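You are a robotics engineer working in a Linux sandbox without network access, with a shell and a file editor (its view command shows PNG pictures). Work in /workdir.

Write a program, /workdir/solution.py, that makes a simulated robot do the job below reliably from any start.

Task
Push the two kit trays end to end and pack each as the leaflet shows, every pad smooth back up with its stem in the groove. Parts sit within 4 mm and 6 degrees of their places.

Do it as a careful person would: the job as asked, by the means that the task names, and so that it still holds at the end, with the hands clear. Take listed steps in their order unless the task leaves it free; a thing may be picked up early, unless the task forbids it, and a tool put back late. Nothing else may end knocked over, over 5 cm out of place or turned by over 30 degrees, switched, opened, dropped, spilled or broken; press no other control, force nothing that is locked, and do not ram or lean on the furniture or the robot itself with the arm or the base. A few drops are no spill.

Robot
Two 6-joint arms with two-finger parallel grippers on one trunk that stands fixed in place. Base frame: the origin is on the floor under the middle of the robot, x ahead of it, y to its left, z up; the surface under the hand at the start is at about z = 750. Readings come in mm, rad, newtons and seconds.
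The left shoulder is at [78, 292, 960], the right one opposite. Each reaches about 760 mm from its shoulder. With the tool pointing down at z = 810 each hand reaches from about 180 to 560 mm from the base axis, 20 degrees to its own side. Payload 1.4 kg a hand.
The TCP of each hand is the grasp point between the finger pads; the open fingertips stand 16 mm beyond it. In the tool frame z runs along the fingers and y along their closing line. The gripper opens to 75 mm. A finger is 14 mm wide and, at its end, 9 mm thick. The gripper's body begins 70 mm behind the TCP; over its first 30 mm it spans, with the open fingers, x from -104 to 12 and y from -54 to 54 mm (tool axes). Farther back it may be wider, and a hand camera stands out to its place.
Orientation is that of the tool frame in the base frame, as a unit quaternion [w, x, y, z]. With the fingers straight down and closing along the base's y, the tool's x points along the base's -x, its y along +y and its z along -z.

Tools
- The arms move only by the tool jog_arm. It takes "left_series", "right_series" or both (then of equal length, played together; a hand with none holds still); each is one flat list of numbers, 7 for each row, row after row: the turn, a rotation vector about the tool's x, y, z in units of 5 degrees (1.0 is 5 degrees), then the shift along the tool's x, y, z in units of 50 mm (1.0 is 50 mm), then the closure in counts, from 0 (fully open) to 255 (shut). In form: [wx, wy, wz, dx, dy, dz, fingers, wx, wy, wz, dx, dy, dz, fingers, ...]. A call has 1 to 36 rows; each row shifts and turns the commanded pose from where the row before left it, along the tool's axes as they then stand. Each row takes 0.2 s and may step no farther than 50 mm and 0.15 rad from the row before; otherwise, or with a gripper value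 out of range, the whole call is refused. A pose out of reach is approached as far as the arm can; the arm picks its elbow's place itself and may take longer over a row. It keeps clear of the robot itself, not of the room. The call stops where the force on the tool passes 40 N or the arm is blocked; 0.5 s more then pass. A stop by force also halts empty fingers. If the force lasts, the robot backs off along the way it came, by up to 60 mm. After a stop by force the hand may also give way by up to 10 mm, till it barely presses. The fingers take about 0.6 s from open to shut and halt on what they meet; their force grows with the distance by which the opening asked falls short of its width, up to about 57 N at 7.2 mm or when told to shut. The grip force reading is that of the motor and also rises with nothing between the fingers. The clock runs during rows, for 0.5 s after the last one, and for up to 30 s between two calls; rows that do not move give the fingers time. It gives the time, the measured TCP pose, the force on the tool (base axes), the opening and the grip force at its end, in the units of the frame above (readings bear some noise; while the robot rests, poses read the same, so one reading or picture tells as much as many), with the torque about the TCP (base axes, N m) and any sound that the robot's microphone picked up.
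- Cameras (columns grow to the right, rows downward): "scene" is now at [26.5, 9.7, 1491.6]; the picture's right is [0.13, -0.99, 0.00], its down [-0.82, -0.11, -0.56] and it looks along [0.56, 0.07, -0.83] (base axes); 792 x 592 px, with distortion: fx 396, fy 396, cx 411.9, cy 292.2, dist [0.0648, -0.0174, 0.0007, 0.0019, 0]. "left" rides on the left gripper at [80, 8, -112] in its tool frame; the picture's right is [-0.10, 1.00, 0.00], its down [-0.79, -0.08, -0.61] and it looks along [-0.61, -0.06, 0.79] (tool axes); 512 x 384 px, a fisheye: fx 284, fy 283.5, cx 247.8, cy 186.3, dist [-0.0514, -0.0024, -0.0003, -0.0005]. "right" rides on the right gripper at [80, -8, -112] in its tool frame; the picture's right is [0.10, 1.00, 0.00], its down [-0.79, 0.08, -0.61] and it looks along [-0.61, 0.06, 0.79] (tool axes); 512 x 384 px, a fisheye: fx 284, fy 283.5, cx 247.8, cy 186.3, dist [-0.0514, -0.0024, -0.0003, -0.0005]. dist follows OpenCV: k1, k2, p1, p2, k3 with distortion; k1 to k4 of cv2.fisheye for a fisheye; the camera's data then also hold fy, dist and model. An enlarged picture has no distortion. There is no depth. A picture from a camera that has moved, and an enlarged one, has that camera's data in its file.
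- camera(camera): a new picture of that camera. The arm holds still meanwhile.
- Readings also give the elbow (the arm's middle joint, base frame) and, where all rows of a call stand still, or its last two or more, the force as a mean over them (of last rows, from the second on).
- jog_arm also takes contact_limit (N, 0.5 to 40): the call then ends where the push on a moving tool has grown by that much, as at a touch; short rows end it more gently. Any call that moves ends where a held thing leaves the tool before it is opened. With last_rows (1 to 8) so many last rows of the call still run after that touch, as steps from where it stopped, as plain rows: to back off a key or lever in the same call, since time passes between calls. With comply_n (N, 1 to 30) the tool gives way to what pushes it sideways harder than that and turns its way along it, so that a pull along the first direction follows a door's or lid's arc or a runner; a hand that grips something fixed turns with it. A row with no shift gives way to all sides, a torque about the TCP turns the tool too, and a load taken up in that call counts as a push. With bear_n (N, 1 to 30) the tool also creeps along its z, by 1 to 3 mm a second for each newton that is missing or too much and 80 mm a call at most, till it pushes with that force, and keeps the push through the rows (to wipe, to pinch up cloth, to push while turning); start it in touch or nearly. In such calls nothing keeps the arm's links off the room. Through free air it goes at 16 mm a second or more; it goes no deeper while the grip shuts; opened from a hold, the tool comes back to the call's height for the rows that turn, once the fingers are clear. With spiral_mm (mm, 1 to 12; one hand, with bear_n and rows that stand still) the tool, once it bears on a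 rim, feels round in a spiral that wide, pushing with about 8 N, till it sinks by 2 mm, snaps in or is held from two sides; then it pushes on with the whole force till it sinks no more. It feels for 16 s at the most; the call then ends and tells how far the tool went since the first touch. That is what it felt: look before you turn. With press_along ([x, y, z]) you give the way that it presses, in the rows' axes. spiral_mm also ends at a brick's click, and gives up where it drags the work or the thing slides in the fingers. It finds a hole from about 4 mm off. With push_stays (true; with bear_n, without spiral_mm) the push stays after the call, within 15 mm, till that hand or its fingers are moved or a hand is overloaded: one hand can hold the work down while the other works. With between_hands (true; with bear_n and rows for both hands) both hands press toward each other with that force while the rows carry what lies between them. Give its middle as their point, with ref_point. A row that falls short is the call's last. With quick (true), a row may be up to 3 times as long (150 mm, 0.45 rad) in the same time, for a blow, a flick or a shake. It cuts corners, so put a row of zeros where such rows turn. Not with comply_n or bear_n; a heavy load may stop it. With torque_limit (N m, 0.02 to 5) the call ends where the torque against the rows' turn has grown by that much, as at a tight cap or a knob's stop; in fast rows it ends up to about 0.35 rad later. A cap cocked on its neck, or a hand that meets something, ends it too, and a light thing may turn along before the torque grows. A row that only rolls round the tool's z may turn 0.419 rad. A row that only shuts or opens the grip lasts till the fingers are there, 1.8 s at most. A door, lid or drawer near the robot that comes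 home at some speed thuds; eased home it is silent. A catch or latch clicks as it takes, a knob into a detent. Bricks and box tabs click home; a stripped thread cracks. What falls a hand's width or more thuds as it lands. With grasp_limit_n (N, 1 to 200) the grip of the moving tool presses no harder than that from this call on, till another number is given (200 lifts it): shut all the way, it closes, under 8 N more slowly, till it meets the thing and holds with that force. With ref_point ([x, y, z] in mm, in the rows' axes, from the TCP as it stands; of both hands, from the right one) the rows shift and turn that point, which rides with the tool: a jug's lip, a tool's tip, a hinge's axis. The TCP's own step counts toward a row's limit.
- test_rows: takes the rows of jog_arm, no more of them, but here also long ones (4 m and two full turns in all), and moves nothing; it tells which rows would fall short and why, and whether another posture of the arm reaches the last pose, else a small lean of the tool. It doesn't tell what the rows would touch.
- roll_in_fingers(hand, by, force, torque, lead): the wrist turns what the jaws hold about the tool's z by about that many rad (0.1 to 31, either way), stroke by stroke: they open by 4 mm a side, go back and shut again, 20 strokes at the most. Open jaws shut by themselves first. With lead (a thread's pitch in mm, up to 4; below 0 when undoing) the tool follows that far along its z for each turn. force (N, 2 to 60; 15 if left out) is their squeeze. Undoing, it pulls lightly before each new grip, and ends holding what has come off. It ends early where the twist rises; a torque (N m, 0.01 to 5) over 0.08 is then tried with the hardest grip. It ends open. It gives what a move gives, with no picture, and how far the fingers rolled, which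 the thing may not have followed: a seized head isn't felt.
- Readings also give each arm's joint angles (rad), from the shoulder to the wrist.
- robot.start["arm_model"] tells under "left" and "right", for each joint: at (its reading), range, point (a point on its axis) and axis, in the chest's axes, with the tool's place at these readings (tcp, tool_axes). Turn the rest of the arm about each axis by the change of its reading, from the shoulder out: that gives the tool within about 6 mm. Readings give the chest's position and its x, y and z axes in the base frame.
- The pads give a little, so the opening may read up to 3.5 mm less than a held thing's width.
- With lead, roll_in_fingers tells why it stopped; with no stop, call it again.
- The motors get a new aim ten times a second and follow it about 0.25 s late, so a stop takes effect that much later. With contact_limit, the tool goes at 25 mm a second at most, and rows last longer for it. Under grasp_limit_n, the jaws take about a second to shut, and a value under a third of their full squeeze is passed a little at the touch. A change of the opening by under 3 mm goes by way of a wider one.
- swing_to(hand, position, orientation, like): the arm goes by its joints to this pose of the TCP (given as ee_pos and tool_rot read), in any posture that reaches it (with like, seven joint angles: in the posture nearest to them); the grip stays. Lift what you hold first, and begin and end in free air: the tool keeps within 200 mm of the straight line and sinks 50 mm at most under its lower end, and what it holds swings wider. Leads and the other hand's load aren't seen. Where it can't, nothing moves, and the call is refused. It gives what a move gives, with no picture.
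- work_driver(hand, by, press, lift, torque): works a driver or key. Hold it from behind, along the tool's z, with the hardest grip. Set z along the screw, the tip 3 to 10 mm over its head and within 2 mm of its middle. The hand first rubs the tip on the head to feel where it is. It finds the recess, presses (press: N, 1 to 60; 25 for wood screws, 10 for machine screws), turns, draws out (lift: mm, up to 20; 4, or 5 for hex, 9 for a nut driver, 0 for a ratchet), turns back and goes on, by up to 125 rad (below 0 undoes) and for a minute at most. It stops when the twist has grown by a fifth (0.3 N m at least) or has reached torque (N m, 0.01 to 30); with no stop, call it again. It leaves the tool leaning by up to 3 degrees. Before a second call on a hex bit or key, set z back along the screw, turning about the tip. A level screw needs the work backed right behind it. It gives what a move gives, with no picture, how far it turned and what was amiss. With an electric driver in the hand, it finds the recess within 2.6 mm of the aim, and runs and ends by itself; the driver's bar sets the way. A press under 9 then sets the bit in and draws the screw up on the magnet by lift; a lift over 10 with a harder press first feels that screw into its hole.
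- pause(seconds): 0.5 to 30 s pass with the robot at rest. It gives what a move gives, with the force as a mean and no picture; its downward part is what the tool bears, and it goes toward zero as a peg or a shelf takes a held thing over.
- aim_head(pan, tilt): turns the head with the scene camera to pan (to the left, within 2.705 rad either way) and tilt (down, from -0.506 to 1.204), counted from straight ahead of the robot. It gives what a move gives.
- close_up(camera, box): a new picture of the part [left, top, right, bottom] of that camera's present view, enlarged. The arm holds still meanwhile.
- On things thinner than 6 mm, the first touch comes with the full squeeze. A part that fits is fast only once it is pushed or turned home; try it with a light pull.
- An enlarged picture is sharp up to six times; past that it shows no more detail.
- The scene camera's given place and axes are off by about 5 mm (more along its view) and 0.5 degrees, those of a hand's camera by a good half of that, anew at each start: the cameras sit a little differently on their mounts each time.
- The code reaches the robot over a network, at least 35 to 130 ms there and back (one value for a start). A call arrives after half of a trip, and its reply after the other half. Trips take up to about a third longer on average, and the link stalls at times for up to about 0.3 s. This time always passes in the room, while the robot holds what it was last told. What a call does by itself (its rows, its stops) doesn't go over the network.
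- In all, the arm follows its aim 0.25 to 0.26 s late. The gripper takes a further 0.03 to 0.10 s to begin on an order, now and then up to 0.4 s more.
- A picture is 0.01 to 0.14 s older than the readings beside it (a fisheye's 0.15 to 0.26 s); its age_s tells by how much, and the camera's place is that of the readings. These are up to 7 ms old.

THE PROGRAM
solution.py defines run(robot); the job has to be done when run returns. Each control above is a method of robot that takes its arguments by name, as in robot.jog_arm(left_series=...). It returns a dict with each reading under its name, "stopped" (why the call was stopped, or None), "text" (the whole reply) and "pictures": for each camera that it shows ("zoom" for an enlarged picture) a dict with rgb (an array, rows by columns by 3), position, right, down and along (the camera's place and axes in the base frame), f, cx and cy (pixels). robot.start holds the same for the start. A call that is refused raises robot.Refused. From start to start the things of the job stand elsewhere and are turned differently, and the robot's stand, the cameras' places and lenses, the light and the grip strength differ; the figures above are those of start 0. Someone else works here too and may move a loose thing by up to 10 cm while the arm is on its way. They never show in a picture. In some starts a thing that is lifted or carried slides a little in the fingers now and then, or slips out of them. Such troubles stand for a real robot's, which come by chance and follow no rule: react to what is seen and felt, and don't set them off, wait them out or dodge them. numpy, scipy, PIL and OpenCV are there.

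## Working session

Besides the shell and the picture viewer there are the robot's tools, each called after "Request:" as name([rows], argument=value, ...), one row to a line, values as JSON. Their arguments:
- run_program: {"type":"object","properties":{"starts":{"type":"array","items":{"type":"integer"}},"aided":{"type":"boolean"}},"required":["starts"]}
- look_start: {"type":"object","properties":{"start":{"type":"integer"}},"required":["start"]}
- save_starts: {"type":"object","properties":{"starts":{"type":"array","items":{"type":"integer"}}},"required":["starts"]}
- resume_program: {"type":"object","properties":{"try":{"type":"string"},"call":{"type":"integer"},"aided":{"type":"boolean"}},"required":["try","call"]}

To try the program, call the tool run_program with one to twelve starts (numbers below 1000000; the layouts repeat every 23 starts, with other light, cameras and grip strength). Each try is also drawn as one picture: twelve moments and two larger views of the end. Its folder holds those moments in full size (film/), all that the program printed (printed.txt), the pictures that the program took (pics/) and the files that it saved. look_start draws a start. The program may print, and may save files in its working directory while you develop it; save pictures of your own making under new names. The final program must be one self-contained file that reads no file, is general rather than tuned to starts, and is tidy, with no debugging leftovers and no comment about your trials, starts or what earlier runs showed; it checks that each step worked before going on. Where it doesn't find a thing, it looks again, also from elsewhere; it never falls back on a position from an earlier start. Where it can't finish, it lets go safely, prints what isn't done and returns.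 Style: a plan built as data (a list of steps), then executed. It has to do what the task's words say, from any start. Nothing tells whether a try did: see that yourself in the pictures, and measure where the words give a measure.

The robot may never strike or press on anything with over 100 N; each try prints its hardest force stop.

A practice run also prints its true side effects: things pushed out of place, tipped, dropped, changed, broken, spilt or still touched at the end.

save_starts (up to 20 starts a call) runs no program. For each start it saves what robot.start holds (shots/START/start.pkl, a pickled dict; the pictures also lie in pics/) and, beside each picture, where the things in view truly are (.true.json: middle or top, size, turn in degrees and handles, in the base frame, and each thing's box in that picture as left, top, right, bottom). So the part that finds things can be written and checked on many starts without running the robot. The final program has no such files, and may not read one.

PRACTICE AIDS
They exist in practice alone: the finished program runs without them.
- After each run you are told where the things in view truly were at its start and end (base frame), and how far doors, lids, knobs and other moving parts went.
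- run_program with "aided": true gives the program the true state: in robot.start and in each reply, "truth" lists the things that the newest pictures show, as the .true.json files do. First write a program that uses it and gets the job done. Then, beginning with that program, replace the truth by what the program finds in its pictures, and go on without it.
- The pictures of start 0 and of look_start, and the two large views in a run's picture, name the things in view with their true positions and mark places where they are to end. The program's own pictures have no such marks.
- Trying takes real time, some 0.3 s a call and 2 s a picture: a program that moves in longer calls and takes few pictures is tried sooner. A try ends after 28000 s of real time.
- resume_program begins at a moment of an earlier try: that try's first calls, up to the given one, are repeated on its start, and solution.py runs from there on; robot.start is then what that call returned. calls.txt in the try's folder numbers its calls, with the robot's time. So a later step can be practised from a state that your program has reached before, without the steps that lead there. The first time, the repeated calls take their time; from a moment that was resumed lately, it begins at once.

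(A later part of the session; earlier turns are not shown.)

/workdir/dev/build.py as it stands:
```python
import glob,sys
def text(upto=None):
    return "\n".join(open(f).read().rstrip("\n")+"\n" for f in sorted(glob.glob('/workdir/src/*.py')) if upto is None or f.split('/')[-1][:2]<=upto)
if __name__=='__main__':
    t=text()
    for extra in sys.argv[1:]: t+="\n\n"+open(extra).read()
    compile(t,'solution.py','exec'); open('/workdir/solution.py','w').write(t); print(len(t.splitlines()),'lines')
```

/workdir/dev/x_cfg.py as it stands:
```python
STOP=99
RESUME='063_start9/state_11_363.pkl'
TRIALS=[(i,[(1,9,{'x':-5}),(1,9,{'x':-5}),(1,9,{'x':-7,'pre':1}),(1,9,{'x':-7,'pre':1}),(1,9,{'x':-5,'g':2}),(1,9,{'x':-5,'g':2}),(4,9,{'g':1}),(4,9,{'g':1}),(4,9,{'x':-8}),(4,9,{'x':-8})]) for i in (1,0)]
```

```bash
cd /workdir; cat src/60_trays.py src/20_shapes.py
```

```text
# ---------------------------------------------------------------- pushing the trays

PITCH = 236.2
GYRATION = 90.0
SLACK = 20.0
Spot = collections.namedtuple("Spot", "point way")
SIDES = [Spot(np.array([-73.5 * sign, y, 106]), np.array([sign, 0, 0])) for sign in (1, -1) for y in (-85, 0, 85)]
ENDS = [Spot(np.array([0, -117.5 * sign, 106]), np.array([0, sign, 0])) for sign in (1, -1)]
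INNER_SIDES = [Spot(np.array([x, y, 106]), np.array([np.sign(x), 0, 0]))
               for x, y in ((-63, 49), (-32, 5), (-63, -86), (64, 89), (11.5, 12), (64, -92))]
INNER_ENDS = [Spot(np.array([0, 105 * sign, 106]), np.array([0, sign, 0])) for sign in (1, -1)]
WEDGE = pose((-3.2, 0, 0)) @ about("y", -25) @ DOWN
WEDGE_HALF = 9.0


def shortfall(spot, now, goal):
    """How far a spot of a tray still has to go along its way."""
    return (carry(goal, spot.point) - carry(now, spot.point)) @ now[:3, :3] @ spot.way


def leverage(spot):
    return np.cross(spot.point, spot.way)[2] / GYRATION


def behind(spot, now, distance):
    """The pose of the shut fingers at some distance before a spot of a tray."""
    point = carry(now, spot.point - spot.way * (WEDGE_HALF + distance))
    return flat(*point, wrapped(4 * heading(now)) / 4) @ WEDGE


def pusher(bench, tray, spot):
    """The arm that gets to a spot of a tray, if any; the nearer one is preferred."""
    now = bench.place(tray)
    start = behind(spot, now, 9)
    if bench.clearance(carry(start, np.vstack([hand_points(0), block((-7, 7), (-8, 8), (8, 16))])), tray) < 3:
        return None
    able = [arm for arm in bench.arms if min(arm.spare(start), arm.spare(raised(start, 32))) > 4]
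    return min(able, key=lambda arm: arm is not bench.nearer_arm(now[:3, 3]), default=None)


def push(bench, tray, goal, spot):
    """Push one spot of a tray with the shut fingers, until it has come far enough."""
    arm = bench.use(pusher(bench, tray, spot))
    arm.closure = 255
    arm.move(arm.within_reach(raised(behind(spot, bench.place(tray), 9), 55)))
    bench.expect(arm, tray)
    start, way = behind(spot, bench.place(tray), 9), bench.place(tray)[:3, :3] @ spot.way
    arm.settle(raised(start, 28), 2)
    arm.settle(start, 2)
    extra = 0
    for _ in range(10):
        now = bench.place(tray)
        needed = min(shortfall(spot, now, goal), 70)
        if needed < 0.6:
            break
        free = difference(behind(spot, now, 0), arm.hand)[:3] @ way
        gone = difference(arm.hand, start)[:3] @ way
        stroke = needed + max(free - 2, 0)
        arm.move(arm.within_reach(moved(start, way * (gone + stroke + extra))), pace=15, free=False)
        advance = difference(arm.hand, start)[:3] @ way - gone
        extra = np.clip(extra + min(0.8 * (stroke - advance) + (advance < 0.3), 3), 0, 14)
        slid = max(advance - free, 0) / (1 + leverage(spot) ** 2)
        bench.world.shift(tray, moved(now, way * slid, (0, 0, slid * leverage(spot) / GYRATION)),
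                          sigmas((2 + slid / 10, 2 + slid / 10, 0), (0, 0, 1 + slid / 15)))
        bench.track(arm, tray)
    back = moved(arm.hand, -5 * way)
    arm.move(back, raised(back, 25), arm.within_reach(raised(back, 55)), pace=20)


def follow_trays(bench):
    """Packed parts go where their trays go."""
    for part, tray in bench.packed.items():
        bench.world.put(part, bench.place(tray) @ PACKING[part.kind.name].seat, sigmas(2, 3))


def slide(bench, tray, goal, within):
    """Push a tray to a pose, each time at the spot that helps most; goal gives that pose."""
    for pushes in range(14):
        bench.locate(*bench.trays)
        follow_trays(bench)
        now, aim = bench.place(tray), goal()
        if max(shortfall(spot, now, aim) for spot in SIDES + ENDS) < within + 0.15 * pushes:
            return
        usual, spare = (SIDES + ENDS, []) if tray in bench.packed.values() else (SIDES + INNER_ENDS, INNER_SIDES)
        uses = [(weight * shortfall(spot, now, aim) / math.hypot(1, leverage(spot)), spot)
                for spots, weight in ((usual, 1), (spare, 0.7)) for spot in spots]
        uses.sort(key=lambda use: -use[0])
        spot = next((spot for use, spot in uses if use > 0.5 and pusher(bench, tray, spot)), None)
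        if spot is None:
            break
        push(bench, tray, aim, spot)
    raise Trouble(f"{tray.name} does not come to its place")


def spin(bench, tray):
    """Turn a tray on the spot as far as the wrist goes, with the open fingers loose in its trough."""
    def in_trough(turn, flip):
        return start @ about("z", turn) @ flat(-10, -21.7, 100, flip) @ WEDGE

    def within_reach(flip):
        turns = np.linspace(0, -heading(start) - math.copysign(SLACK, heading(start)), 20)
        return list(itertools.takewhile(
            lambda turn: min(arm.spare(raised(in_trough(turn, flip), height)) for height in (0, 32)) > 20, turns))

    start = bench.place(tray)
    arm = bench.use(bench.nearer_arm(start[:3, 3]))
    flip = max((0, 180), key=lambda each: len(within_reach(each)))
    if len(within_reach(flip)) < 2:
        raise Trouble(f"{tray.name} can't be turned where it stands")
    whole = within_reach(flip)[-1]
    arm.closure = 255 * (1 - 62 / 75)
    arm.move(arm.within_reach(raised(in_trough(0, flip), 65)))
    bench.expect(arm, tray)
    start = bench.place(tray)
    arm.settle(raised(in_trough(0, flip), 32), 2)
    arm.move(in_trough(0, flip), pace=15, free=False)
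    turns = np.linspace(0, whole, math.ceil(abs(whole) / 35) + 1)
    for last, turn in zip(turns, turns[1:]):
        arm.move(in_trough((last + turn) / 2, flip), in_trough(turn, flip), pace=30)
        bench.world.shift(tray, start @ about("z", turn - math.copysign(SLACK, whole)), sigmas((6, 6, 0), (0, 0, 4)))
        bench.track(arm, tray)
    loose = in_trough(wrapped(heading(bench.place(tray)) - heading(start)), flip)
    arm.move(loose, raised(loose, 30), arm.within_reach(raised(loose, 65)), pace=20)


def lay_out_row(bench):
    """Where the trays are to meet: in reach of both arms, and clear of the parts."""
    def span(*kinds):
        return np.concatenate([carry(bench.place(thing), thing.shape.points)[:, 1]
                               for kind in kinds for thing in bench.things[kind]])

    posts = max(bench.place(post)[0, 3] for post in bench.things["post"])
    x, y = bench.place(bench.trays[1])[:2, 3]
    middle = np.clip(np.clip(y - PITCH / 2, -10, 30), span("link", "cable").max() + PITCH + 20,
                     span("pad").min() - PITCH - 20)
    return np.clip(x, posts - 190, posts - 174), middle, posts - 190


def turn_trays(bench):
    """Bring the grooves of both trays to the robot's side."""
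    bench.locate(*bench.trays)
    bench.row = bench.row or lay_out_row(bench)
    for tray, other, outward in zip(bench.trays, bench.trays[::-1], (-1, 1)):
        for _ in range(4):
            now = bench.place(tray)
            if abs(heading(now)) < 25:
                break
            y = outward * max(outward * now[1, 3], outward * bench.place(other)[1, 3] + 268)
            slide(bench, tray, lambda: flat(bench.row[2], y, TABLE, heading(now)), 5)
            spin(bench, tray)
        else:
            raise Trouble(f"{tray.name} does not turn round")


def beside(bench, tray, gap=0.0):
    """Where a tray belongs, end to end with the other one."""
    index = bench.trays.index(tray)
    other = bench.place(bench.trays[1 - index])
    return flat(*other[:3, 3], heading(other)) @ pose((0, (PITCH + gap) * (2 * index - 1), 0))


def join_trays(bench):
    """Push one tray to its place in the row, then the other up to it."""
    bench.locate(*bench.trays)
    x, middle, _ = bench.row
    goals = [flat(x, middle + side * PITCH / 2, TABLE, 0) for side in (-1, 1)]
    first = 0 if bench.place(bench.trays[0])[1, 3] > goals[0][1, 3] else 1
    second = bench.trays[1 - first]
    slide(bench, bench.trays[first], lambda: goals[first], 6)
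    if np.abs(difference(beside(bench, second), bench.place(second))[:2]).max() > 15:
        slide(bench, second, lambda: beside(bench, second, 10), 5)
    slide(bench, second, lambda: beside(bench, second), 1.4)


def parting(bench):
    """How far the trays are from standing end to end, in mm."""
    return max(np.linalg.norm((beside(bench, tray) - bench.place(tray))[:2, 3]) for tray in bench.trays)


def keep_joined(bench, within=6):
    """Push the trays together again if they have come apart."""
    if parting(bench) > within:
        bench.use(None)
        bench.locate(*bench.trays)
    if parting(bench) > within:
        join_trays(bench)


def check_row(bench):
    bench.use(None)
    bench.locate(*bench.trays)
    keep_joined(bench, 3.2)

# ---------------------------------------------------------------- shapes
# Each shape is a set of convex solids. A tray's frame lies under its middle, x away from the
# groove's side and y towards the cable's end; a part's axes are those of its tray when packed.

def block(xs, ys, zs):
    return np.array([(x, y, z) for x in xs for y in ys for z in zs], float)


def slab(half_x, half_y, radius, levels, centre=(0, 0)):
    """An upright solid with rounded corners; levels are (height, inset) pairs."""
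    angles = np.arange(32) * math.pi / 16 + math.pi / 32
    ring = np.c_[np.cos(angles), np.sin(angles)]
    core = np.sign(ring) * (half_x - radius, half_y - radius) + centre
    return np.vstack([np.c_[core + ring * (radius - inset), np.full(32, z)] for z, inset in levels])


def peg(centre, radius, low, high):
    return slab(radius, radius, radius, [(low, 0), (high, 0)], centre)


def axle(levels):
    """A round solid along y; levels are (y, radius) pairs."""
    angles = np.arange(48) * math.pi / 24
    return np.vstack([np.c_[r * np.cos(angles), np.full(48, y), r * np.sin(angles)] for y, r in levels])


def prism(profile, ys):
    return np.array([(x, y, z) for x, z in profile for y in ys], float)


def sheet(plan, zs):
    return np.array([(x, y, z) for x, y in plan for z in zs], float)


def planes_of(solid):
    return np.unique(ConvexHull(solid).equations.round(3), axis=0)


class Shape:
    """tone: its colour; step: the spacing of outline points; rough: how far (mm) the real outline
    strays; share and length: how much of the outline must be found; drawn: how many of the
    solids give an outline; marks: solids of the opposite tone; walls: what hides other things,
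    where not the solids themselves; telltale: points that have its tone only if it is the right
    way round."""

    def __init__(self, solids, tone, step=2.0, rough=0.15, share=0.5, length=60, drawn=None, marks=(), walls=None,
                 telltale=None):
        self.plain, solids = len(solids), [*solids, *marks]
        self.solids, self.tone, self.step, self.rough = solids, tone, step, rough
        self.share, self.length, self.drawn, self.telltale = share, length, drawn, telltale
        self.planes = [planes_of(solid) for solid in solids]
        self.blockers = [planes_of(solid) for solid in walls] if walls else self.planes
        self.points, self.bulk = np.vstack(solids), np.vstack(walls or solids)
        self.middle = (self.points.min(0) + self.points.max(0)) / 2


TRAY = Shape(
    [slab(73.5, 117.5, 10.5, [(97, 0), (100, 0), (101.5, 0.4), (102.6, 1.5), (103, 3)])], "pulp",
    step=4.0, rough=0.25, share=0.65, length=160,
    walls=[block((-73, 73), (107, 117), (97, 103)), block((-73, 73), (-117, -106), (97, 103)),
           block((-73, -63), (-117, 117), (97, 103)), block((64, 73), (-117, 117), (97, 103)),
           block((-66, 66), (106, 109), (30, 100)), block((-66, 66), (-108, -105), (0, 100)),
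           block((-66, -63), (-108, 108), (30, 100)), block((-66, -33), (-66, 28), (30, 100)),
           block((-66, -33), (70, 85), (30, 100)), block((12, 34), (-4, 28), (30, 96)),
           block((12, 34), (-80, -44), (30, 96)), block((12, 66), (-80, 28), (30, 69)),
           block((34, 66), (17, 30), (30, 100)), block((57, 66), (-80, -14), (30, 94)),
           block((34, 66), (28, 71), (30, 87)), block((12, 66), (69, 107), (30, 60))],
    telltale=np.vstack([block(np.r_[-58:-38:4], np.r_[-60:-38:4, -16:22:4], [100]),
                        block(np.r_[17:32:4], np.r_[-72:-48:4], [95])]))
POST = Shape([axle([(-99.5, 38.6), (-97.3, 43.8), (-94.5, 46), (-89, 43.8), (-86.9, 38.6)]),
              axle([(-90, 19.1), (97, 19.1), (99.5, 18)]),
              np.vstack([axle([(32.9, 40), (56.8, 40)]) + (-0.3, 0, 1.1), prism([(37, 43.1)], (32.9, 56.8))]),
              peg((54.1, 44.9), 10.9, 34.9, 42.9), block((33, 54.1), (34, 55.8), (34.9, 40.9))],
             "dark", step=3.0, rough=0.3)
LINK = Shape([block((-8.7, 8.7), (-37.5, 40), (0, 14.2)), peg((0, 44.3), 10.7, 0, 16), peg((0, -45.3), 9.3, 0, 14)],
             "steel", rough=0.3, share=0.7)
PAD = Shape([slab(50.9, 43, 11.5, [(0, 1.7), (1.7, 0), (6.4, 0), (7.9, 1.5)]), block((-63, -49), (-4.2, 4.2), (1, 7.4))],
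            "dark", step=3.0, share=0.65, telltale=block(np.r_[-61:-54:2], (-2, 0, 2), [7]))
CABLE = Shape(
    [sheet([(-41.5, -4.1), (-41.3, 5.7), (-27.7, 12.9), (-21.5, 13.7), (2, 6), (2, -2.4), (-20.4, -9.1), (-29.6, -9.3),
            (-37.7, -6.8)], (-1.5, 9)),
     sheet([(2, 6.8), (24.2, 13.2), (34.6, 11.5), (41.5, 8.5), (45.2, 3.7), (44.5, -2.6), (34.6, -8.1), (24.9, -9.1),
            (2, -3)], (-1.5, 8)),
     carry(flat(15, 0, 0, -8.4), block((-1.4, 20.5), (-7.2, 7.1), (7, 16.3))), block((-35.6, -20), (-1.5, 6.8), (7, 15.2))],
    "dark", rough=0.4, share=0.5, length=50,
    marks=[carry(flat(15, 0, 0, -8.4), block((20.5, 32), (-5.3, 4.8), (11.8, 16.1))),
           block((-41.9, -35.6), (-1, 5.7), (14, 15.3)),
           sheet([(0.1, 4.2), (2.6, 4.7), (3.5, -1.6), (2.7, -6), (-0.2, -6), (-1.4, 1.3)], (9.5, 11)),
           sheet([(3.7, -2), (-3.7, -12.4), (-5.2, -11.6), (0.6, 1.5)], (11.8, 13.2))])
CREST = [(-28.2, 1, 0), (-23, 1.5, -1.4), (-19.5, 0.8, -2.7), (-14.7, 2.1, -0.9), (-9.3, 2.8, -0.4), (-4.7, 1, -2.2),
         (-2.7, 1.6, -1.8), (0, 1.4, -1.4), (3.8, 1.1, -2.2), (10.3, 2.5, -1.4), (15.3, 1.1, -2.4),
         (19.6, 2.6, -1.7), (24.1, 1, -2), (28, 1.6, 0.8)]
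CREST_HEIGHT = 28.2
POUCH = Shape([sheet([(x, y) for x, *ys in pair for y in ys], (CREST_HEIGHT, CREST_HEIGHT + 0.2))
               for pair in zip(CREST, CREST[1:])],
              "grey", step=1.0, rough=0.3, share=0.5, length=40, walls=[block((-33, 33), (-2.5, 2.5), (0, 29))])
LIMB = Shape([peg((0, 0), 42, -30, 290)[::4]], "any")
CAMERA = Shape([block((10, 95), (-16, 16), (-125, -88))], "any")
FINGER = [(16, 6.2, -5.1, 0.4, 3.0), (12, 6.5, -9.3, 0.5, 3.5), (0, 7, -17, 0, 5.2), (-12, 7.3, -27, 0.5, 7.0),
          (-25, 7.5, -39.5, 1.4, 12.1), (-38, 7.5, -54, 2.9, 17.5), (-50, 7.5, -78, 4, 22.5), (-64, 8, -100, 4, 25)]


@functools.lru_cache(None)
def hand_shape(gap):
    """The gripper in the tool's frame; FINGER gives z, both edges' x, and the inner and outer y."""
    levels = [np.array([(front, inner, z), (front, outer, z), (back, inner, z), (back, 0.8 * outer, z)])
              + (0, gap / 2, 0) for z, front, back, inner, outer in FINGER]
    pieces = [np.vstack(pair) * (1, side, 1) for pair in zip(levels, levels[1:]) for side in (1, -1)]
    body = [block((-104, 10), (-50, 50), (-85, -64)), peg((-44, 0), 36, -250, -85)[::4]]
    walls = [np.vstack(pieces[first:last:2]) for first, last in ((0, 6), (1, 6), (6, 14), (7, 14))]
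    return Shape(pieces + body, "dark", share=0.7, length=150, drawn=10, walls=walls + body)


def hand_points(gap):
    """Points all over what the gripper and its camera can touch with, in the tool's frame."""
    def filled(*spans):
        return block(*(np.linspace(low, high, int(abs(high - low) / 9) + 2) for low, high in spans))

    fingers = [filled((back, 7), (side * gap / 2, side * (gap / 2 + thick)), zs) for side in (1, -1)
               for zs, back, thick in (((3, -8), -33, 8.5), ((-8, -16), -34, 14.5), ((-16, -32), -53, 16.5),
                                       ((-32, -50), -75, 22.5), ((-50, -70), -100, 27))]
    return np.vstack(fingers + [filled((-104, 12), (-54, 54), (-70, -75)), filled((68, 92), (-20, 20), (-100, -124)),
                                filled((12, 66), (-12, 12), (-100, -105))])
```

View /workdir/v/above.png

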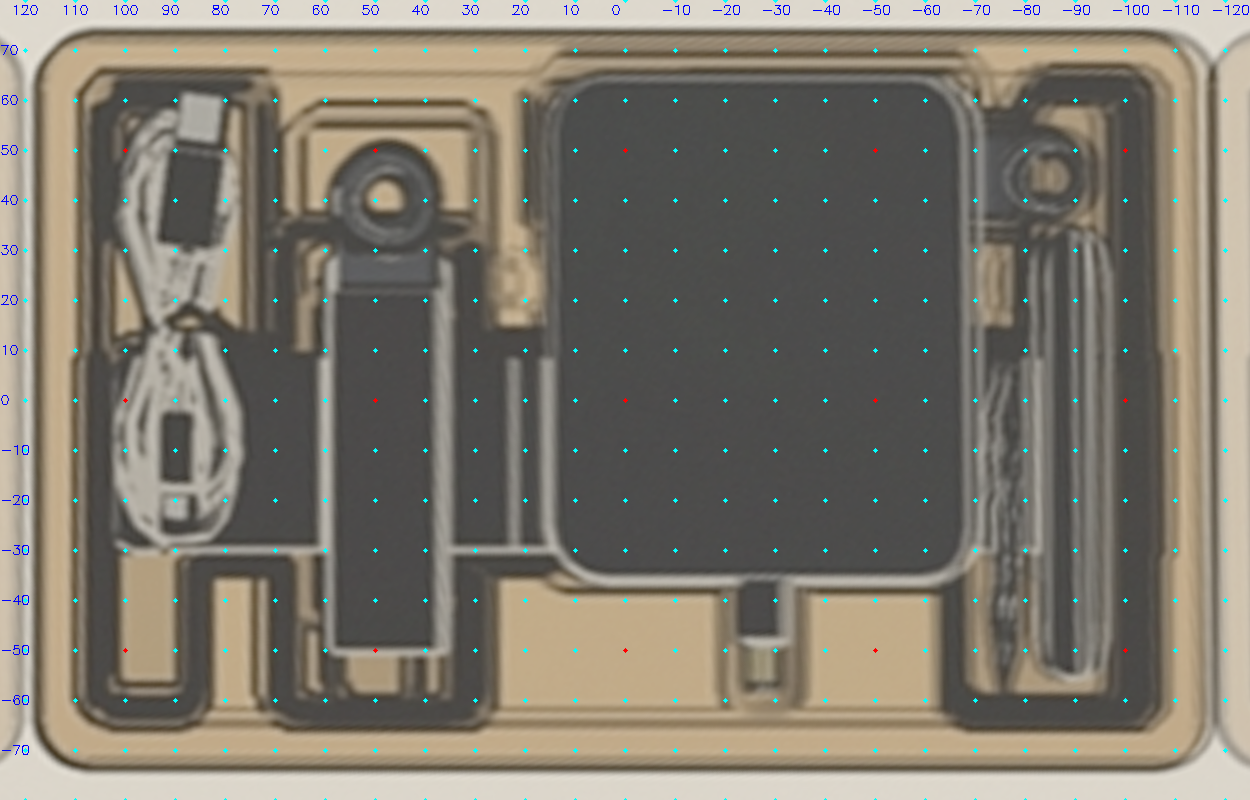

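```bash
cd /workdir; sed -n '118,379p' src/30_vision.py
```

```text
def nearest_edge(tone, pixels, normals, reach):
    """Offset along each normal of the best fall in tone within reach, and its contrast."""
    offsets = np.arange(-reach - 1, reach + 1.01, 0.5)
    values = sample(tone, pixels[:, None] + offsets[None, :, None] * normals[:, None])
    fall, offsets = values[:, :-4] - values[:, 4:], offsets[2:-2]
    level = np.abs(values[:, :-4]) + np.abs(values[:, 4:]) + 40
    peak = (fall[:, 1:-1] >= fall[:, :-2]) & (fall[:, 1:-1] > fall[:, 2:])
    merit = np.where(peak, np.minimum(fall / level, 0.2)[:, 1:-1], 0) * np.exp(-(offsets[1:-1] / reach) ** 2)
    rows, best = np.arange(len(pixels)), merit.argmax(1) + 1
    before, top, after = (fall[rows, best + i] for i in (-1, 0, 1))
    fine = np.clip(0.5 * (before - after) / np.minimum(before - 2 * top + after, -1e-6), -1, 1)
    return offsets[best] + 0.5 * fine, np.where(merit.max(1) > 0, top / level[rows, best], 0)


def scatter(view, shape, relative, spread, others):
    """The most likely offset of a shape's pose, by trying many within its spread."""
    _, pixels, normals, jacobian = edges(view, shape, relative, others)
    if len(pixels) < 12:
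        return np.zeros(6)
    keep = np.linspace(0, len(pixels) - 1, min(len(pixels), 110)).astype(int)
    pixels, normals, jacobian = pixels[keep], normals[keep], jacobian[keep].reshape(-1, 6)
    root = np.linalg.cholesky(spread)
    moves = (jacobian @ root).astype(np.float32)
    width = math.sqrt((moves ** 2).sum() / len(keep))
    blur = max(1.0, min(4.0, round(width / 4)))
    random = np.random.default_rng(0)
    tried = random.standard_normal((int(np.clip(40 * (width / blur) ** 2, 600, 12000)), 6)) * 1.3
    _, gains, directions = np.linalg.svd(moves / math.sqrt(len(keep)), full_matrices=False)
    for blur in (blur, max(1.0, blur / 2), max(1.0, blur / 2), 1.0):
        where = pixels + (tried.astype(np.float32) @ moves.T).reshape(len(tried), -1, 2)
        match = -(sample(view.slope(shape.tone, blur), where) * normals).sum(2)
        score = (match * np.abs(match)).mean(1) - 0.004 * (tried ** 2).sum(1)
        best = tried[np.argsort(-score)[:25]]
        jitter = random.standard_normal((25, 40, 6)) * np.minimum(0.5 * blur / (gains + 1e-9), 0.5)
        jitter[:, 0] = 0
        tried = (best[:, None] + jitter @ directions).reshape(-1, 6)
    return root @ best[0]


Fit = collections.namedtuple("Fit", "pose information pull share length")


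def register(view, shape, relative, spread, others):
    """Fit a shape's outline to a picture.

    Returns the pose seen from the camera, the information that the edges hold on it, their
    pull away from it, the share of the outline that was found and the outline's length in mm.
    """
    spread = spread + np.diag(sigmas(0.4, 0.15) ** 2)
    offset = scatter(view, shape, relative, spread, others)
    prior, tone = np.linalg.inv(spread), view.tone(shape.tone)
    scale = view.focal[0] / np.linalg.norm(carry(relative, shape.middle))
    noise = math.hypot(0.3, shape.rough * scale)
    for reach in np.maximum((5, 4, 3, 3, 2.5), 3 * noise).round(0):
        points, pixels, normals, jacobian = edges(view, shape, relative @ from_six(offset), others)
        if len(points) < 12:
            return Fit(relative, None, None, 0, 0)
        gap, contrast = nearest_edge(tone, pixels, normals, reach)
        rows, step = np.einsum("ni,nij->nj", normals, jacobian), np.zeros(6)
        for _ in range(4):
            miss = gap - rows @ step
            weight = np.clip(contrast / 0.06, 0, 1) ** 2 / (1 + (miss / max(noise, reach / 5)) ** 2) ** 2
            weight *= shape.step / 12 / noise ** 2
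            information, pull = rows.T @ (rows * weight[:, None]), rows.T @ (weight * gap)
            step = np.linalg.solve(information + prior, pull - prior @ offset)
        offset = to_six(from_six(offset) @ from_six(step))
    found = (np.abs(gap - rows @ step) < max(2.2 * noise, 1.1)) & (contrast > 0.03)
    return Fit(relative @ from_six(offset), information, pull - information @ step, found.mean(),
               len(found) * shape.step)


def search(view, eye, shape, resting, region, headings, count):
    """The best few poses, with scores, of a shape that lies anywhere in a region (xs, ys).

    The picture is redrawn as if the camera looked straight down, so that a shift of the
    thing is a shift of its outline.
    """
    level, cell = carry(resting, shape.middle)[2], 0.7 * shape.step
    rim = np.linalg.norm(shape.points - shape.middle, axis=1).max() * 1.3 + 8
    xs, ys = (np.arange(high + rim, low - rim, -cell) for low, high in region)
    ground = np.stack(np.broadcast_arrays(xs[:, None], ys, level), -1)
    pixels = view.pixels(carry(inverse(eye), ground))
    flat_view = View({"rgb": sample(view.rgb, pixels), "f": (eye[2, 3] - level) / cell,
                      "cx": (ys[0] - eye[1, 3]) / cell, "cy": (xs[0] - eye[0, 3]) / cell, "position": eye[:3, 3],
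                      "right": (0, -1, 0), "down": (-1, 0, 0), "along": (0, 0, -1)})
    slope = flat_view.slope(shape.tone, 1.0) * view.shows(pixels)[..., None].astype(np.float32)
    border, middle = int(rim / cell), np.array([len(ys) // 2, len(xs) // 2])
    rows, columns = len(xs) - 2 * border, len(ys) - 2 * border
    scores = np.zeros((len(headings), rows, columns), np.float32)
    for score, turn in zip(scores, headings):
        frame = flat(xs[middle[1]], ys[middle[0]], 0, turn) @ resting
        _, where, normals, _ = edges(flat_view, shape, inverse(flat_view.given) @ frame, [], border=-1e4)
        keep = np.linspace(0, len(where) - 1, 70).astype(int)
        for (u, v), normal in zip(np.clip(where[keep] - middle + border, 0, 2 * border).round().astype(int),
                                  normals[keep].astype(np.float32)):
            patch = slope[v:v + rows, u:u + columns]
            match = np.maximum(patch[..., 0] * -normal[0] - patch[..., 1] * normal[1], 0)
            score += match * match / 70
    found, best, apart = [], scores.max(0), 0.35 * np.ptp(shape.points, axis=0)[:2] + 5
    places = ground[border:border + rows, border:border + columns]
    for _ in range(count):
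        row, column = np.unravel_index(best.argmax(), best.shape)
        turn = headings[scores[:, row, column].argmax()]
        frame = flat(*places[row, column, :2], 0, turn)
        found.append((frame @ resting, best[row, column]))
        best[(np.abs(carry(inverse(frame), places)[..., :2]) < apart).all(-1)] = 0
    return found


# ---------------------------------------------------------------- what the robot believes

class Thing:
    """Something with a shape; its pose counts from the base, or from the hand that holds it."""

    def __init__(self, name, shape, kind=None):
        self.name, self.shape, self.kind = name, shape, kind
        self.frame, self.holder, self.origin, self.failed_picks = None, None, None, []


class World:
    """One Kalman filter over the errors of the cameras and arms and the poses of all things."""

    JOINT_ERROR = np.array([0.6, 1.0, 1.5, 3.0, 3.0, 3.0]) * DEG
    JOINT_SAG = np.array([0.01, 0.1, 0.1, 0.6, 0.6, 0.3]) * DEG
    PLAY = sigmas(0.9, 0.25)

    def __init__(self):
        self.mean, self.cov, self.blocks = np.zeros(0), np.zeros((0, 0)), {}
        self.things, self.arms = [], []
        self.forget("scene", sigmas((3.5, 3.5, 6), 0.5))

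    def add_arm(self, arm):
        self.arms.append(arm)
        for part, spread in (("joints", self.JOINT_ERROR), ("sag", self.JOINT_SAG), ("stand", sigmas(1.5, 0.1)),
                             ("play", self.PLAY), ("mount", sigmas(2.0, 0.25))):
            self.forget((arm, part), spread)
        self.put(arm.fingers, self.hand(arm), sigmas(0.1, 0.05), arm)

    def forget(self, key, spread):
        """Start six numbers of the state afresh."""
        if key not in self.blocks:
            self.blocks[key] = np.arange(6) + len(self.mean)
            self.mean, self.cov = np.pad(self.mean, (0, 6)), np.pad(self.cov, (0, 6))
        block = self.blocks[key]
        self.mean[block], self.cov[block], self.cov[:, block] = 0, 0, 0
        self.cov[block, block] = spread ** 2

    def loosen(self, key, spread, pivot=None):
        """Allow for an unknown move, along and about the axes of a pivot."""
        root = np.diag(spread)
        if pivot is not None:
            turn = pivot[:3, :3]
            root = np.block([[turn, np.cross(pivot[:3, 3], turn.T).T], [np.zeros((3, 3)), turn]]) @ root
        self.cov[np.ix_(self.blocks[key], self.blocks[key])] += root @ root.T

    def fade(self, arm, travel):
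        """An arm's play changes as it moves."""
        block, kept = self.blocks[arm, "play"], math.exp(-travel / 200)
        self.mean[block] *= kept
        self.cov[block] *= kept
        self.cov[:, block] *= kept
        self.loosen((arm, "play"), self.PLAY * math.sqrt(1 - kept ** 2))

    def put(self, thing, frame, spread, holder=None):
        """Take a thing to be at a pose in the base frame; a held thing's spread counts at the TCP."""
        if thing not in self.things:
            self.things.append(thing)
        thing.frame, thing.holder = inverse(self.hand(holder)) @ frame if holder else frame, holder
        self.forget(thing, 0 * spread)
        self.loosen(thing, spread, inverse(thing.frame) if holder else None)

    def shift(self, thing, frame, spread):
        """Take a loose thing to have moved to about this pose."""
        thing.frame = frame @ inverse(from_six(self.value(thing)))
        self.loosen(thing, spread)

    def drop(self, thing):
        if thing in self.things:
            self.things.remove(thing)
        thing.frame, thing.holder = None, None

    def value(self, key):
        return self.mean[self.blocks[key]]

    def warp(self, arm, angles):
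        """What turns a hand's reading into its true pose, at these joint readings."""
        bent = angles + self.value((arm, "joints")) + self.value((arm, "sag")) * arm.chain.weight(angles, arm.load)
        stand, play = self.value((arm, "stand")), self.value((arm, "play"))
        tool = arm.chain.forward(bent)
        tool = moved(tool, stand[:3] + np.cross(stand[3:], tool[:3, 3] - arm.chain.points[0]), stand[3:])
        return moved(tool, play[:3], play[3:]) @ inverse(arm.chain.forward(angles))

    def hand(self, arm):
        return self.warp(arm, arm.angles) @ arm.reading

    def eye(self, view):
        if view.arm:
            return self.hand(view.arm) @ view.arm.mount @ from_six(self.value((view.arm, "mount")))
        return view.given @ from_six(self.value("scene"))

    def place(self, thing):
        own = thing.frame @ from_six(self.value(thing))
        return self.hand(thing.holder) @ own if thing.holder else own

    def relative(self, view, thing):
        if view.arm and thing.holder is view.arm:
            mount = view.arm.mount @ from_six(self.value((view.arm, "mount")))
            return inverse(mount) @ thing.frame @ from_six(self.value(thing))
        return inverse(self.eye(view)) @ self.place(thing)

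    def sensitivity(self, view, thing, about_pose):
        """A thing's pose in a view, counted from about_pose, and its Jacobian by the state."""
        keys = [thing, (view.arm, "mount") if view.arm else "scene"]
        for arm in {view.arm} ^ {thing.holder}:
            keys += [(arm, part) for part in ("joints", "sag", "stand", "play")] if arm else []
        back = inverse(about_pose)
        here = to_six(back @ self.relative(view, thing))
        jacobian = np.zeros((6, len(self.mean)))
        for index in np.concatenate([self.blocks[key] for key in keys]):
            self.mean[index] += 1e-3
            jacobian[:, index] = (to_six(back @ self.relative(view, thing)) - here) / 1e-3
            self.mean[index] -= 1e-3
        return here, jacobian

    def match(self, view, thing, slack=0.0):
        """Fit a thing in a picture, near where it is believed to be."""
        expected = self.relative(view, thing)
        jacobian = self.sensitivity(view, thing, expected)[1]
        spread = jacobian @ self.cov @ jacobian.T + np.diag(sigmas(slack, slack / 2) ** 2)
        return register(view, thing.shape, expected, spread, self.around(view, thing))

    def around(self, view, thing):
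        """All that may hide a thing in a view, as shapes with their poses."""
        others = [(other.shape, self.relative(view, other)) for other in self.things if other is not thing]
        back = inverse(self.eye(view))
        return others + [(shape, back @ frame) for arm in self.arms if arm is not view.arm for shape, frame in arm.limbs()]

    def observe(self, view, thing):
        """Find a thing in a picture and learn from it: True, False if it isn't there, None if it is hidden."""
        fit = self.match(view, thing)
        if fit.length < thing.shape.length * (0.6 if fit.share > 0.9 else 1):
            return None
        if fit.share < thing.shape.share + 0.15:
            fit = max(fit, self.match(view, thing, 2.0), key=lambda each: each.share)
        if fit.share < thing.shape.share:
            return False
        self.learn(view, thing, fit)
        return True

    def learn(self, view, thing, fit):
        soften = np.linalg.inv(np.eye(6) + fit.information @ np.diag(sigmas(0.15, 0.08) ** 2))
        information, pull, before = soften @ fit.information, soften @ fit.pull, self.mean.copy()
        for _ in range(3):
            here, jacobian = self.sensitivity(view, thing, fit.pose)
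            shared = self.cov @ jacobian.T
            gain = shared @ np.linalg.inv(np.eye(6) + information @ jacobian @ shared)
            self.mean = before + gain @ (pull - information @ (here + jacobian @ (before - self.mean)))
        self.cov -= gain @ information @ shared.T
        self.cov = (self.cov + self.cov.T) / 2
```

```bash
cd /workdir; cat dev/debug.py | cut -c1-220; cat dev/go.sh dev/px.sh
```

```text
# ---- development only
import pickle, time, json
np.set_printoptions(precision=1, suppress=True, linewidth=200)
import builtins
_log=open('log.txt','w',buffering=1); _moves=open('moves.txt','w',buffering=1)
def print(*a,**k): builtins.print(*a,file=_log)
def say(*a): print(*a); builtins.print(*a)
_count=[0]; _shown=[]; _T0=time.time()
def six(f): return np.round(to_six(f)/sigmas(1,1),1).tolist()
def _draw(view,items,fits):
    im=np.ascontiguousarray((255*(view.rgb/255.)**.6).astype('u1'))
    for shape,rel,others,color in fits:
        for p in edges(view,shape,rel,others)[1]: cv2.circle(im,tuple((p*16).astype(int)),12,color,-1,cv2.LINE_AA,4)
    return im
_obs=World.observe; _match=World.match; _learn=World.learn; _pic=Sight.picture
_last={}
def _picture(self,arm,points):
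    v=_pic(self,arm,points)
    if v is not None: _count[0]+=1; v.n=_count[0]; v.fits=[]
    return v
def _m(self,view,thing,slack=0.0):
    f=_match(self,view,thing,slack); _last.setdefault('fits',[]).append(f); return f
def _save(view): cv2.imwrite(f'v{view.n:03d}.jpg',_draw(view,None,view.fits)[:,:,::-1],[cv2.IMWRITE_JPEG_QUALITY,88])
def _o(self,view,thing):
    _last['fits']=[]; before=self.relative(view,thing); others=self.around(view,thing)
    r=_obs(self,view,thing); f=max(_last['fits'],key=lambda f:f.share)
    print(f"  v{view.n} {view.arm.side[0] if view.arm else 's'} {thing.name}: {r} {'/'.join(f'{g.share:.2f}' for g in _last['fits'])} L{f.length:.0f} d={six(inverse(before)@(self.relative(view,thing) if r else f.pose))}"
    view.fits.append((thing.shape,self.relative(view,thing) if r else f.pose,others,(0,255,0) if r else (255,0,0))); _save(view)
    return r
World.observe=_o; World.match=_m; Sight.picture=_picture
_admit=Sight.admit
def _a(self,thing,frame,arm=None):
    r=_admit(self,thing,frame,arm); print(f'  v{_count[0]} admit {thing.name} {r}',six(self.world.place(thing) if r else frame)); return r
Sight.admit=_a
_find=Sight.find
_NAME={'tray':'kit tray','post':'kit post','link':'kit link arm','pad':'kit charging pad','pouch':'kit screw pouch','cable':'kit cable bundle'}
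def _true(kind,t):
    f=flat(*t['centre'],t['yaw']+(90 if kind in('tray','link','pad') else 0))@pose(-np.array(_MID.get(kind,(0,0,51)),float)); f[2,3]=KINDS[kind].height; return f
def _f(self,things,*a,**k):
    lost=_find(self,things,*a,**k); kind=things[0].kind
    if lost: say('VISION missed',len(lost),kind.name,'hand' if a else 'head')
    if _rb[0].truth:
        _rb[0].camera(camera='scene'); T=[_true(kind.name,t) for t in _rb[0].truth if t['name']==_NAME[kind.name]]
        for th in things:
            if th in lost or not T: continue
            f=self.world.place(th); g=min(T,key=lambda g:np.linalg.norm((g-f)[:3,3])); d=np.linalg.norm((g-f)[:3,3]); h=wrapped(heading(g)-heading(f))
            if d>35 or abs(h)>8: say(f'VISION wrong {th.name} {d:.0f} {h:.0f}')
    if FIX and not _B[0].row and a:
        _rb[0].camera(camera='scene'); T=[_true(kind.name,t) for t in _rb[0].truth if t['name']==_NAME[kind.name]]
        for th in things:
            if th in lost: continue
            f=self.world.place(th); g=min(T,key=lambda g:np.linalg.norm((g-f)[:3,3])); d=np.linalg.norm((g-f)[:3,3]); h=wrapped(heading(g)-heading(f))
            if d>22 or abs(h)>8: say(f'VISION wrong {th.name} {d:.0f} {h:.0f}'); self.world.drop(th); lost.append(th)
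        for th in lost[:]:
            for g in T:
                if all(o.shape is not th.shape or np.linalg.norm((self.world.place(o)-g)[:3,3])>22 for o in self.world.things):
                    self.world.put(th,g,sigmas((5,5,.5),(.5,.5,1))); r=self.look(None,th); say('VISION fixed',th.name,r); lost.remove(th); break
    return lost
Sight.find=_f
def calib(world):
    for k in world.blocks:
        if isinstance(k,tuple) and k[1] in('joints','mount','stand'): print('   ',k[0].side,k[1],world.value(k)/(DEG if k[1] in('joints','sag') else sigmas(1,1)))
    print('    scene',world.value('scene')/sigmas(1,1))
# ---- harness: call count, truth, saved states
class _Robot:
    def __init__(s,r): s.r=r; s.n=0; s.start=r.start; s.Refused=r.Refused; s.truth=[]; s.t=0
    def __getattr__(s,k):
        f=getattr(s.r,k)
        def g(**kw):
            if s.n>1500: raise RuntimeError('too many calls')
            o=f(**kw); s.n+=1; s.t=o.get('time_s',s.t)
            if o.get('truth'): s.truth=o['truth']; _watch(s,k)
            if o.get('stopped'): print('  STOPPED',o['stopped'])
            for l in o.get('text','').splitlines():
                if any(w in l.lower() for w in('sound','heard','thud','click')): print('  SOUND',l[:200])
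            if k=='jog_arm':
                side='left' if 'left_series' in kw else 'right'
                _moves.write(f"{s.n} t{s.t:.1f} {side[0]} rows {len(kw[side+'_series'])//7} q {np.round(o[side+'_joint angles'],2).tolist()} p {o[side+'_ee_pos']} gap {o[side+'_finger_gap']} F {o[side+'_force']} \n")
                for kk,v in o.items():
                    if kk not in _KNOWN and not kk.startswith(('left_','right_')) and 'joints allow' not in kk: print('  REPLY',s.n,kk,str(v)[:200])
            if k=='jog_arm': s.last=o
            return o
        return g
_seen={}; _KNOWN={'stopped','text','pictures','truth','time_s','chest position','chest axes','head pan, tilt'}
def _watch(r,k):
    if k not in('camera','close_up'): return
    with open('truth.jsonl','a') as f: f.write(json.dumps([r.n,r.t,[(t['name'],t['centre'],t['yaw'],t['tilt'],t['foot_top_z']) for t in r.truth],[(a.gap,six(a.hand)) for a in _B[0].arms] if _B[0] else None])+'\n')
    for t in r.truth:
        old=_seen.setdefault(t['name'],[]); c=np.array(t['centre']); full=len(old)>=(2 if t['name'].startswith('kit') else 1)
        d=[np.linalg.norm(c-o) for o in old]
        if d and min(d)<6: old[int(np.argmin(d))]=c; continue
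        if not full: old.append(c); continue
        same=[np.array(u['centre']) for u in r.truth if u['name']==t['name'] and u is not t]
        d=[x+(1e4 if any(np.linalg.norm(o-u)<6 for u in same) else 0) for x,o in zip(d,old)]; i=int(np.argmin(d))
        held=_B[0] and any(x.holder and x.kind and x.kind.name in t['name'] and np.linalg.norm(_B[0].place(x)[:3,3]-c)<60 for x in _B[0].world.things)
        if not held and not(t['name']=='kit tray' and _pushing[0]): print(f"  MOVED call {r.n} {t['name']} {old[i]} -> {c} yaw {t['yaw']} tilt {t['tilt']} z {t['foot_top_z']}")
        old[i]=c
_pushing=[0]
_G=globals(); _rb=[None]
def _names(): return {id(v):k for k,v in _G.items() if isinstance(v,(type,Shape))}
def _dump(bench,name):
    names=_names()
    class P(pickle.Pickler):
        def persistent_id(s,o):
            if o is _rb[0]: return '@robot'
            return names.get(id(o)) if isinstance(o,(type,Shape)) and getattr(o,'__module__','')==Shape.__module__ else None
    for v in bench.sight.lenses.values(): v.rgb=v.rgb[:2,:2]; v.tones={}; v.slopes={}
    P(open(name,'wb')).dump(bench)
def _load(path):
    class U(pickle.Unpickler):
        def persistent_load(s,k): return _rb[0] if k=='@robot' else _G[k]
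    b=U(open(path,'rb')).load()
    for a in b.arms:
        if not isinstance(a.load,tuple): a.load=NO_LOAD
        a.fingers.shape=hand_shape(round(a.gap))
        c=a.chain; c.twists=np.zeros((6,4,4)); c.twists[:,:3,:3]=np.cross(np.eye(3),c.axes[:,None]); c.twists[:,:3,3]=np.cross(c.points,c.axes)
    for k,ts in b.things.items():
        for t in ts: t.kind=KINDS[k]; t.__dict__.setdefault('failed_picks',[]); t.__dict__.setdefault('origin',None); t.shape=KINDS[k].shape
    return b
_perform=perform; _run=run; RESUME=None; STOP=99; RETRY=False; GOON=False; FIX=False; VERB=False; ZOOM=True
def perform(bench,step):
    i=PLAN.index(step) if step in PLAN else -1; r=_rb[0]
    _B[0]=bench
    if i==STOP: _dump(bench,f'state_{i}_{r.n}.pkl')
    if i>=STOP: return True
    _dump(bench,f'state_{i}_{r.n}.pkl'); print(f'== {i} {step.what} call {r.n} t {r.t:.0f} real {time.time()-_T0:.0f}',*(['ROW',np.array(six(inverse(beside(bench,bench.trays[0]))@bench.place(bench.trays[0])))[[0,1,5]]] i
    ok=_perform(bench,step) if RETRY else _once(bench,step)
    if not ok: say('FAILED',step.what)
    if not ok and GOON and i>2 and step.action is not pack: return True
    if not ok and GOON and i>2:
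        ps=[p for p in bench.things[step.arguments[0]] if p not in bench.packed]
        for p in sorted(ps,key=lambda p:(not p.holder,p.frame is not None))[:1]:
            if p.holder: p.holder.bear(NO_LOAD); p.holder.open(75)
            bench.world.drop(p); bench.packed[p]=None
        return True
    return ok
def run(robot):
    import traceback
    try: _run2(robot)
    except Exception as e: print(traceback.format_exc()); say('CRASH',repr(e)[:100])
def _run2(robot):
    r=_rb[0]=_Robot(robot)
    if RESUME:
        _,i,n=RESUME.split('/')[-1][:-4].split('_'); r.n=int(n); b=_B[0]=_load('/workdir/runs/'+RESUME)
        for s in PLAN[int(i):]:
            if not perform(b,s): print('not done',s.what); break
        try: b.use(None)
        except Trouble as e: print(e)
    else: _run(r)
    _report(r)
    say(f'== end call {r.n} t {r.t:.0f} real {time.time()-_T0:.0f}')
_B=[None]
_MID={'post':(7.5,0,1),'link':(0,0,8),'pad':(-11,0,4),'pouch':(0,0,15),'cable':(-.5,.8,7)}
def _tframe(k): return flat(*k['centre'][:2],750,k['yaw']+90)
def _cmp(bench,part,tray,tag='belief'):
    T=_rb[0].truth; c=carry(bench.place(part),_MID[part.kind.name]); tp=bench.place(tray)
    near=lambda name,p:min([t for t in T if name in t['name']],key=lambda t:np.linalg.norm(np.subtract(t['centre'],p)),default=None)
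    t,k=near(part.kind.name+(' ' if part.kind.name in('link','cable') else ''),c),near('kit tray',tp[:3,3]+(0,0,50))
    if t and k: print(f'    {tag} {part.kind.name} true',carry(inverse(_tframe(k)),t['centre']),'belief err',carry(inverse(tp),c)-carry(inverse(_tframe(k)),t['centre']),'yaw',wrapped(t['yaw']-k['yaw']-90),'tilt',t['tilt'
def _report(r):
    if r.start.get('truth') is None and not r.truth: return
    r.camera(camera='scene'); T=r.truth; trays=[t for t in T if t['name']=='kit tray']; b=_B[0]
    for t in T:
        if t['name'].startswith('kit') and t not in trays and trays:
            k=min(trays,key=lambda k:np.hypot(*np.subtract(k['centre'],t['centre'])[:2])); p=carry(inverse(_tframe(k)),t['centre'])
            if abs(p[0])<75 and abs(p[1])<120: print(' TRUE',t['name'][4:],'tray',k['centre'][1],p,'yaw',wrapped(t['yaw']-k['yaw']-90),'tilt',t['tilt'],'z',np.subtract(t['foot_top_z'],750))
    if ZOOM and b:
        for n,t in zip('RL',b.trays):
            if t.frame is not None: cv2.imwrite(f'end_{n}.jpg',_pic(b.sight,None,carry(b.place(t),TRAY.points)).rgb[:,:,::-1])
_lu=line_up
def line_up(bench,part,tray):
    try: return _lu(bench,part,tray)
    finally: _cmp(bench,part,tray)
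_push=push
def push(bench,tray,goal,spot):
    print(f' push {tray.name} at {spot.point[:2]} way {spot.way[:2]} need {shortfall(spot,bench.place(tray),goal):.1f} from {six(bench.place(tray))}')
    _push(bench,tray,goal,spot); print(f'  -> left {shortfall(spot,bench.place(tray),goal):.1f} at {six(bench.place(tray))}')
_settle=Arm.work_to; _press=Arm.press
def _p(self,goal,**k):
    n=_rb[0].n; _press(self,goal,**k); print(f'  press {self.side[0]} x{_rb[0].n-n} {np.round(difference(self.hand,goal)/sigmas(1,1),1).tolist()} F {self.force}')
Arm.press=_p
def _s(self,goal,*a,**k):
    n=_rb[0].n
    try: return _settle(self,goal,*a,**k)
    finally: print(f'  settle {self.side[0]} x{_rb[0].n-n} {np.round(difference(self.hand,goal)/sigmas(1,1),1).tolist()}'+(f' bias {self.friction.mean[:,0]*1e3} F {self.force}' if VERB else ''))
Arm.work_to=_s
_track=Bench.track
def _t(self,arm,thing):
    _pushing[0]=1
    try: _track(self,arm,thing)
    finally: _pushing[0]=0
    pass; print('    hand in thing',six(inverse(self.place(thing))@arm.hand@inverse(WEDGE)),'F',arm.force)
Bench.track=_t
def _once(bench,step):
    try: step.action(bench,*step.arguments); return True
    except Trouble as e:
        print('TROUBLE',e); return False
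_pick=pick_up; _put=put_down; _open=Arm.open; _pack=pack
def pick_up(bench,part,grip):
    print(f' pick {part.name} {grip.arm.side} room {grip.room:.0f} at {six(bench.place(part))} grip {six(grip.pick@inverse(DOWN))}')
    _pick(bench,part,grip); a=grip.arm; print('  lifted gap',a.gap,'F',a.force,'lead',a.lead()*1e3,'bias',a.friction.mean[:,0]*1e3,'band',a.friction.mean[:,1]*1e3)
def put_down(bench,part,tray,packing):
    _cur[:]=bench,part,tray,packing.seat
    try: _put(bench,part,tray,packing)
    finally: _cur[:]=[]
_cur=[]
def _op(self,gap,**k):
    if _cur: b,p,t,s=_cur
    h=self.hand; _open(self,gap,**k)
    if _cur and _rb[0].truth: _rb[0].camera(camera='scene'); _cmp(b,p,t,'after')
    pass; print(f'  open {gap:.0f}: gap {self.gap} force {_rb[0].last[self.side+"_grasp_force"]} hand moved',np.round(difference(self.hand,h)/sigmas(1,1),1).tolist())
Arm.open=_op
def pack(bench,kind,index):
    _pack(bench,kind,index)
    for p,t in bench.packed.items():
        if p.kind.name==kind and t is bench.trays[index]: print(' PACKED',p.name,'off',six(inverse(bench.place(t)@PACKING[kind].seat)@bench.place(p)),'tray',six(bench.place(t))); _cmp(bench,p,t,'packed')
PLAN[:]=[s._replace(action=pack) if s.action is _pack else s for s in PLAN]

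_lg=let_go
def let_go(b,p,frame,spread):
    t=min(b.trays,key=lambda t:np.linalg.norm((b.place(t)-b.place(p))[:3,3]))
    print('  release at',six(inverse(frame)@b.place(p)),'F',p.holder.force)
    if _rb[0].truth: _rb[0].camera(camera='scene'); _cmp(b,p,t,'before')
    _lg(b,p,frame,spread)
_gp=gauge_pouch; _fp=fit_pouch; _SH=[]
def fit_pouch(views):
    o=_fp(views); _last['score']=o[2]; _last['views']=[(dict(v.__dict__,arm=None,tones={},slopes={}),t) for v,t in views]
    for v,t in views: v.fits.append((POUCH,t@o[1],[],(0,255,0))); _save(v)
    return o
def _ptrue(b,tray):
    r=_rb[0]
    if not r.truth: return ''
    r.camera(camera='scene'); T=r.truth; tp=b.place(tray)
    k=min([t for t in T if t['name']=='kit tray'],key=lambda t:np.linalg.norm(np.subtract(t['centre'],tp[:3,3])))
    ps=[(carry(inverse(_tframe(k)),t['centre']),t) for t in T if 'pouch' in t['name']]
    ps=[p for p in ps if abs(p[0][1])<118 and abs(p[0][0])<80]
    if not ps: return 'hidden'
    c,t=ps[0]; e=t['foot_top_z'][1]-t['foot_top_z'][0]; p=math.degrees(math.asin(min(e/72.5,1))-math.atan2(30,66))
    return 'true %.0f,%.0f,%.0f p%.0f y%.0f l%d'%(*(c-(-27.3,-76.7,84.5)),p,wrapped(t['yaw']-k['yaw']-90),t['tilt']-90)
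def gauge_pouch(b,arm,part,tray):
    try: p=_gp(b,arm,part,tray)
    except Trouble: print(' GAUGE fail %.2f'%_last.get('score',0),_ptrue(b,tray)); raise
    rel=inverse(b.place(tray))@b.place(part); s=six(rel)
    print(' GAUGE %s %.0f,%.0f,%.0f p%.1f y%.0f l%.0f'%(arm.side[0],*(carry(rel,(0,0,15))-(-27.3,-76.7,84.5)),p,s[5],s[3]),'s%.2f'%_last['score'],_ptrue(b,tray)); return p
#!/bin/bash
# usage: go.sh STOP [RUN/state_file] [extra python]
cd /workdir; { echo "STOP=$1"; [ -n "$2" ] && echo "RESUME='$2'"; echo "$3"; } > dev/x_cfg.py; python dev/build.py dev/debug.py dev/x_cfg.py
#!/bin/bash
# usage: px.sh probe.py RUN/state 'extra python'
cd /workdir; { echo "STOP=99"; echo "RESUME='$2'"; echo "$3"; } > dev/x_cfg.py; python dev/build.py dev/debug.py dev/$1 dev/x_cfg.py
```

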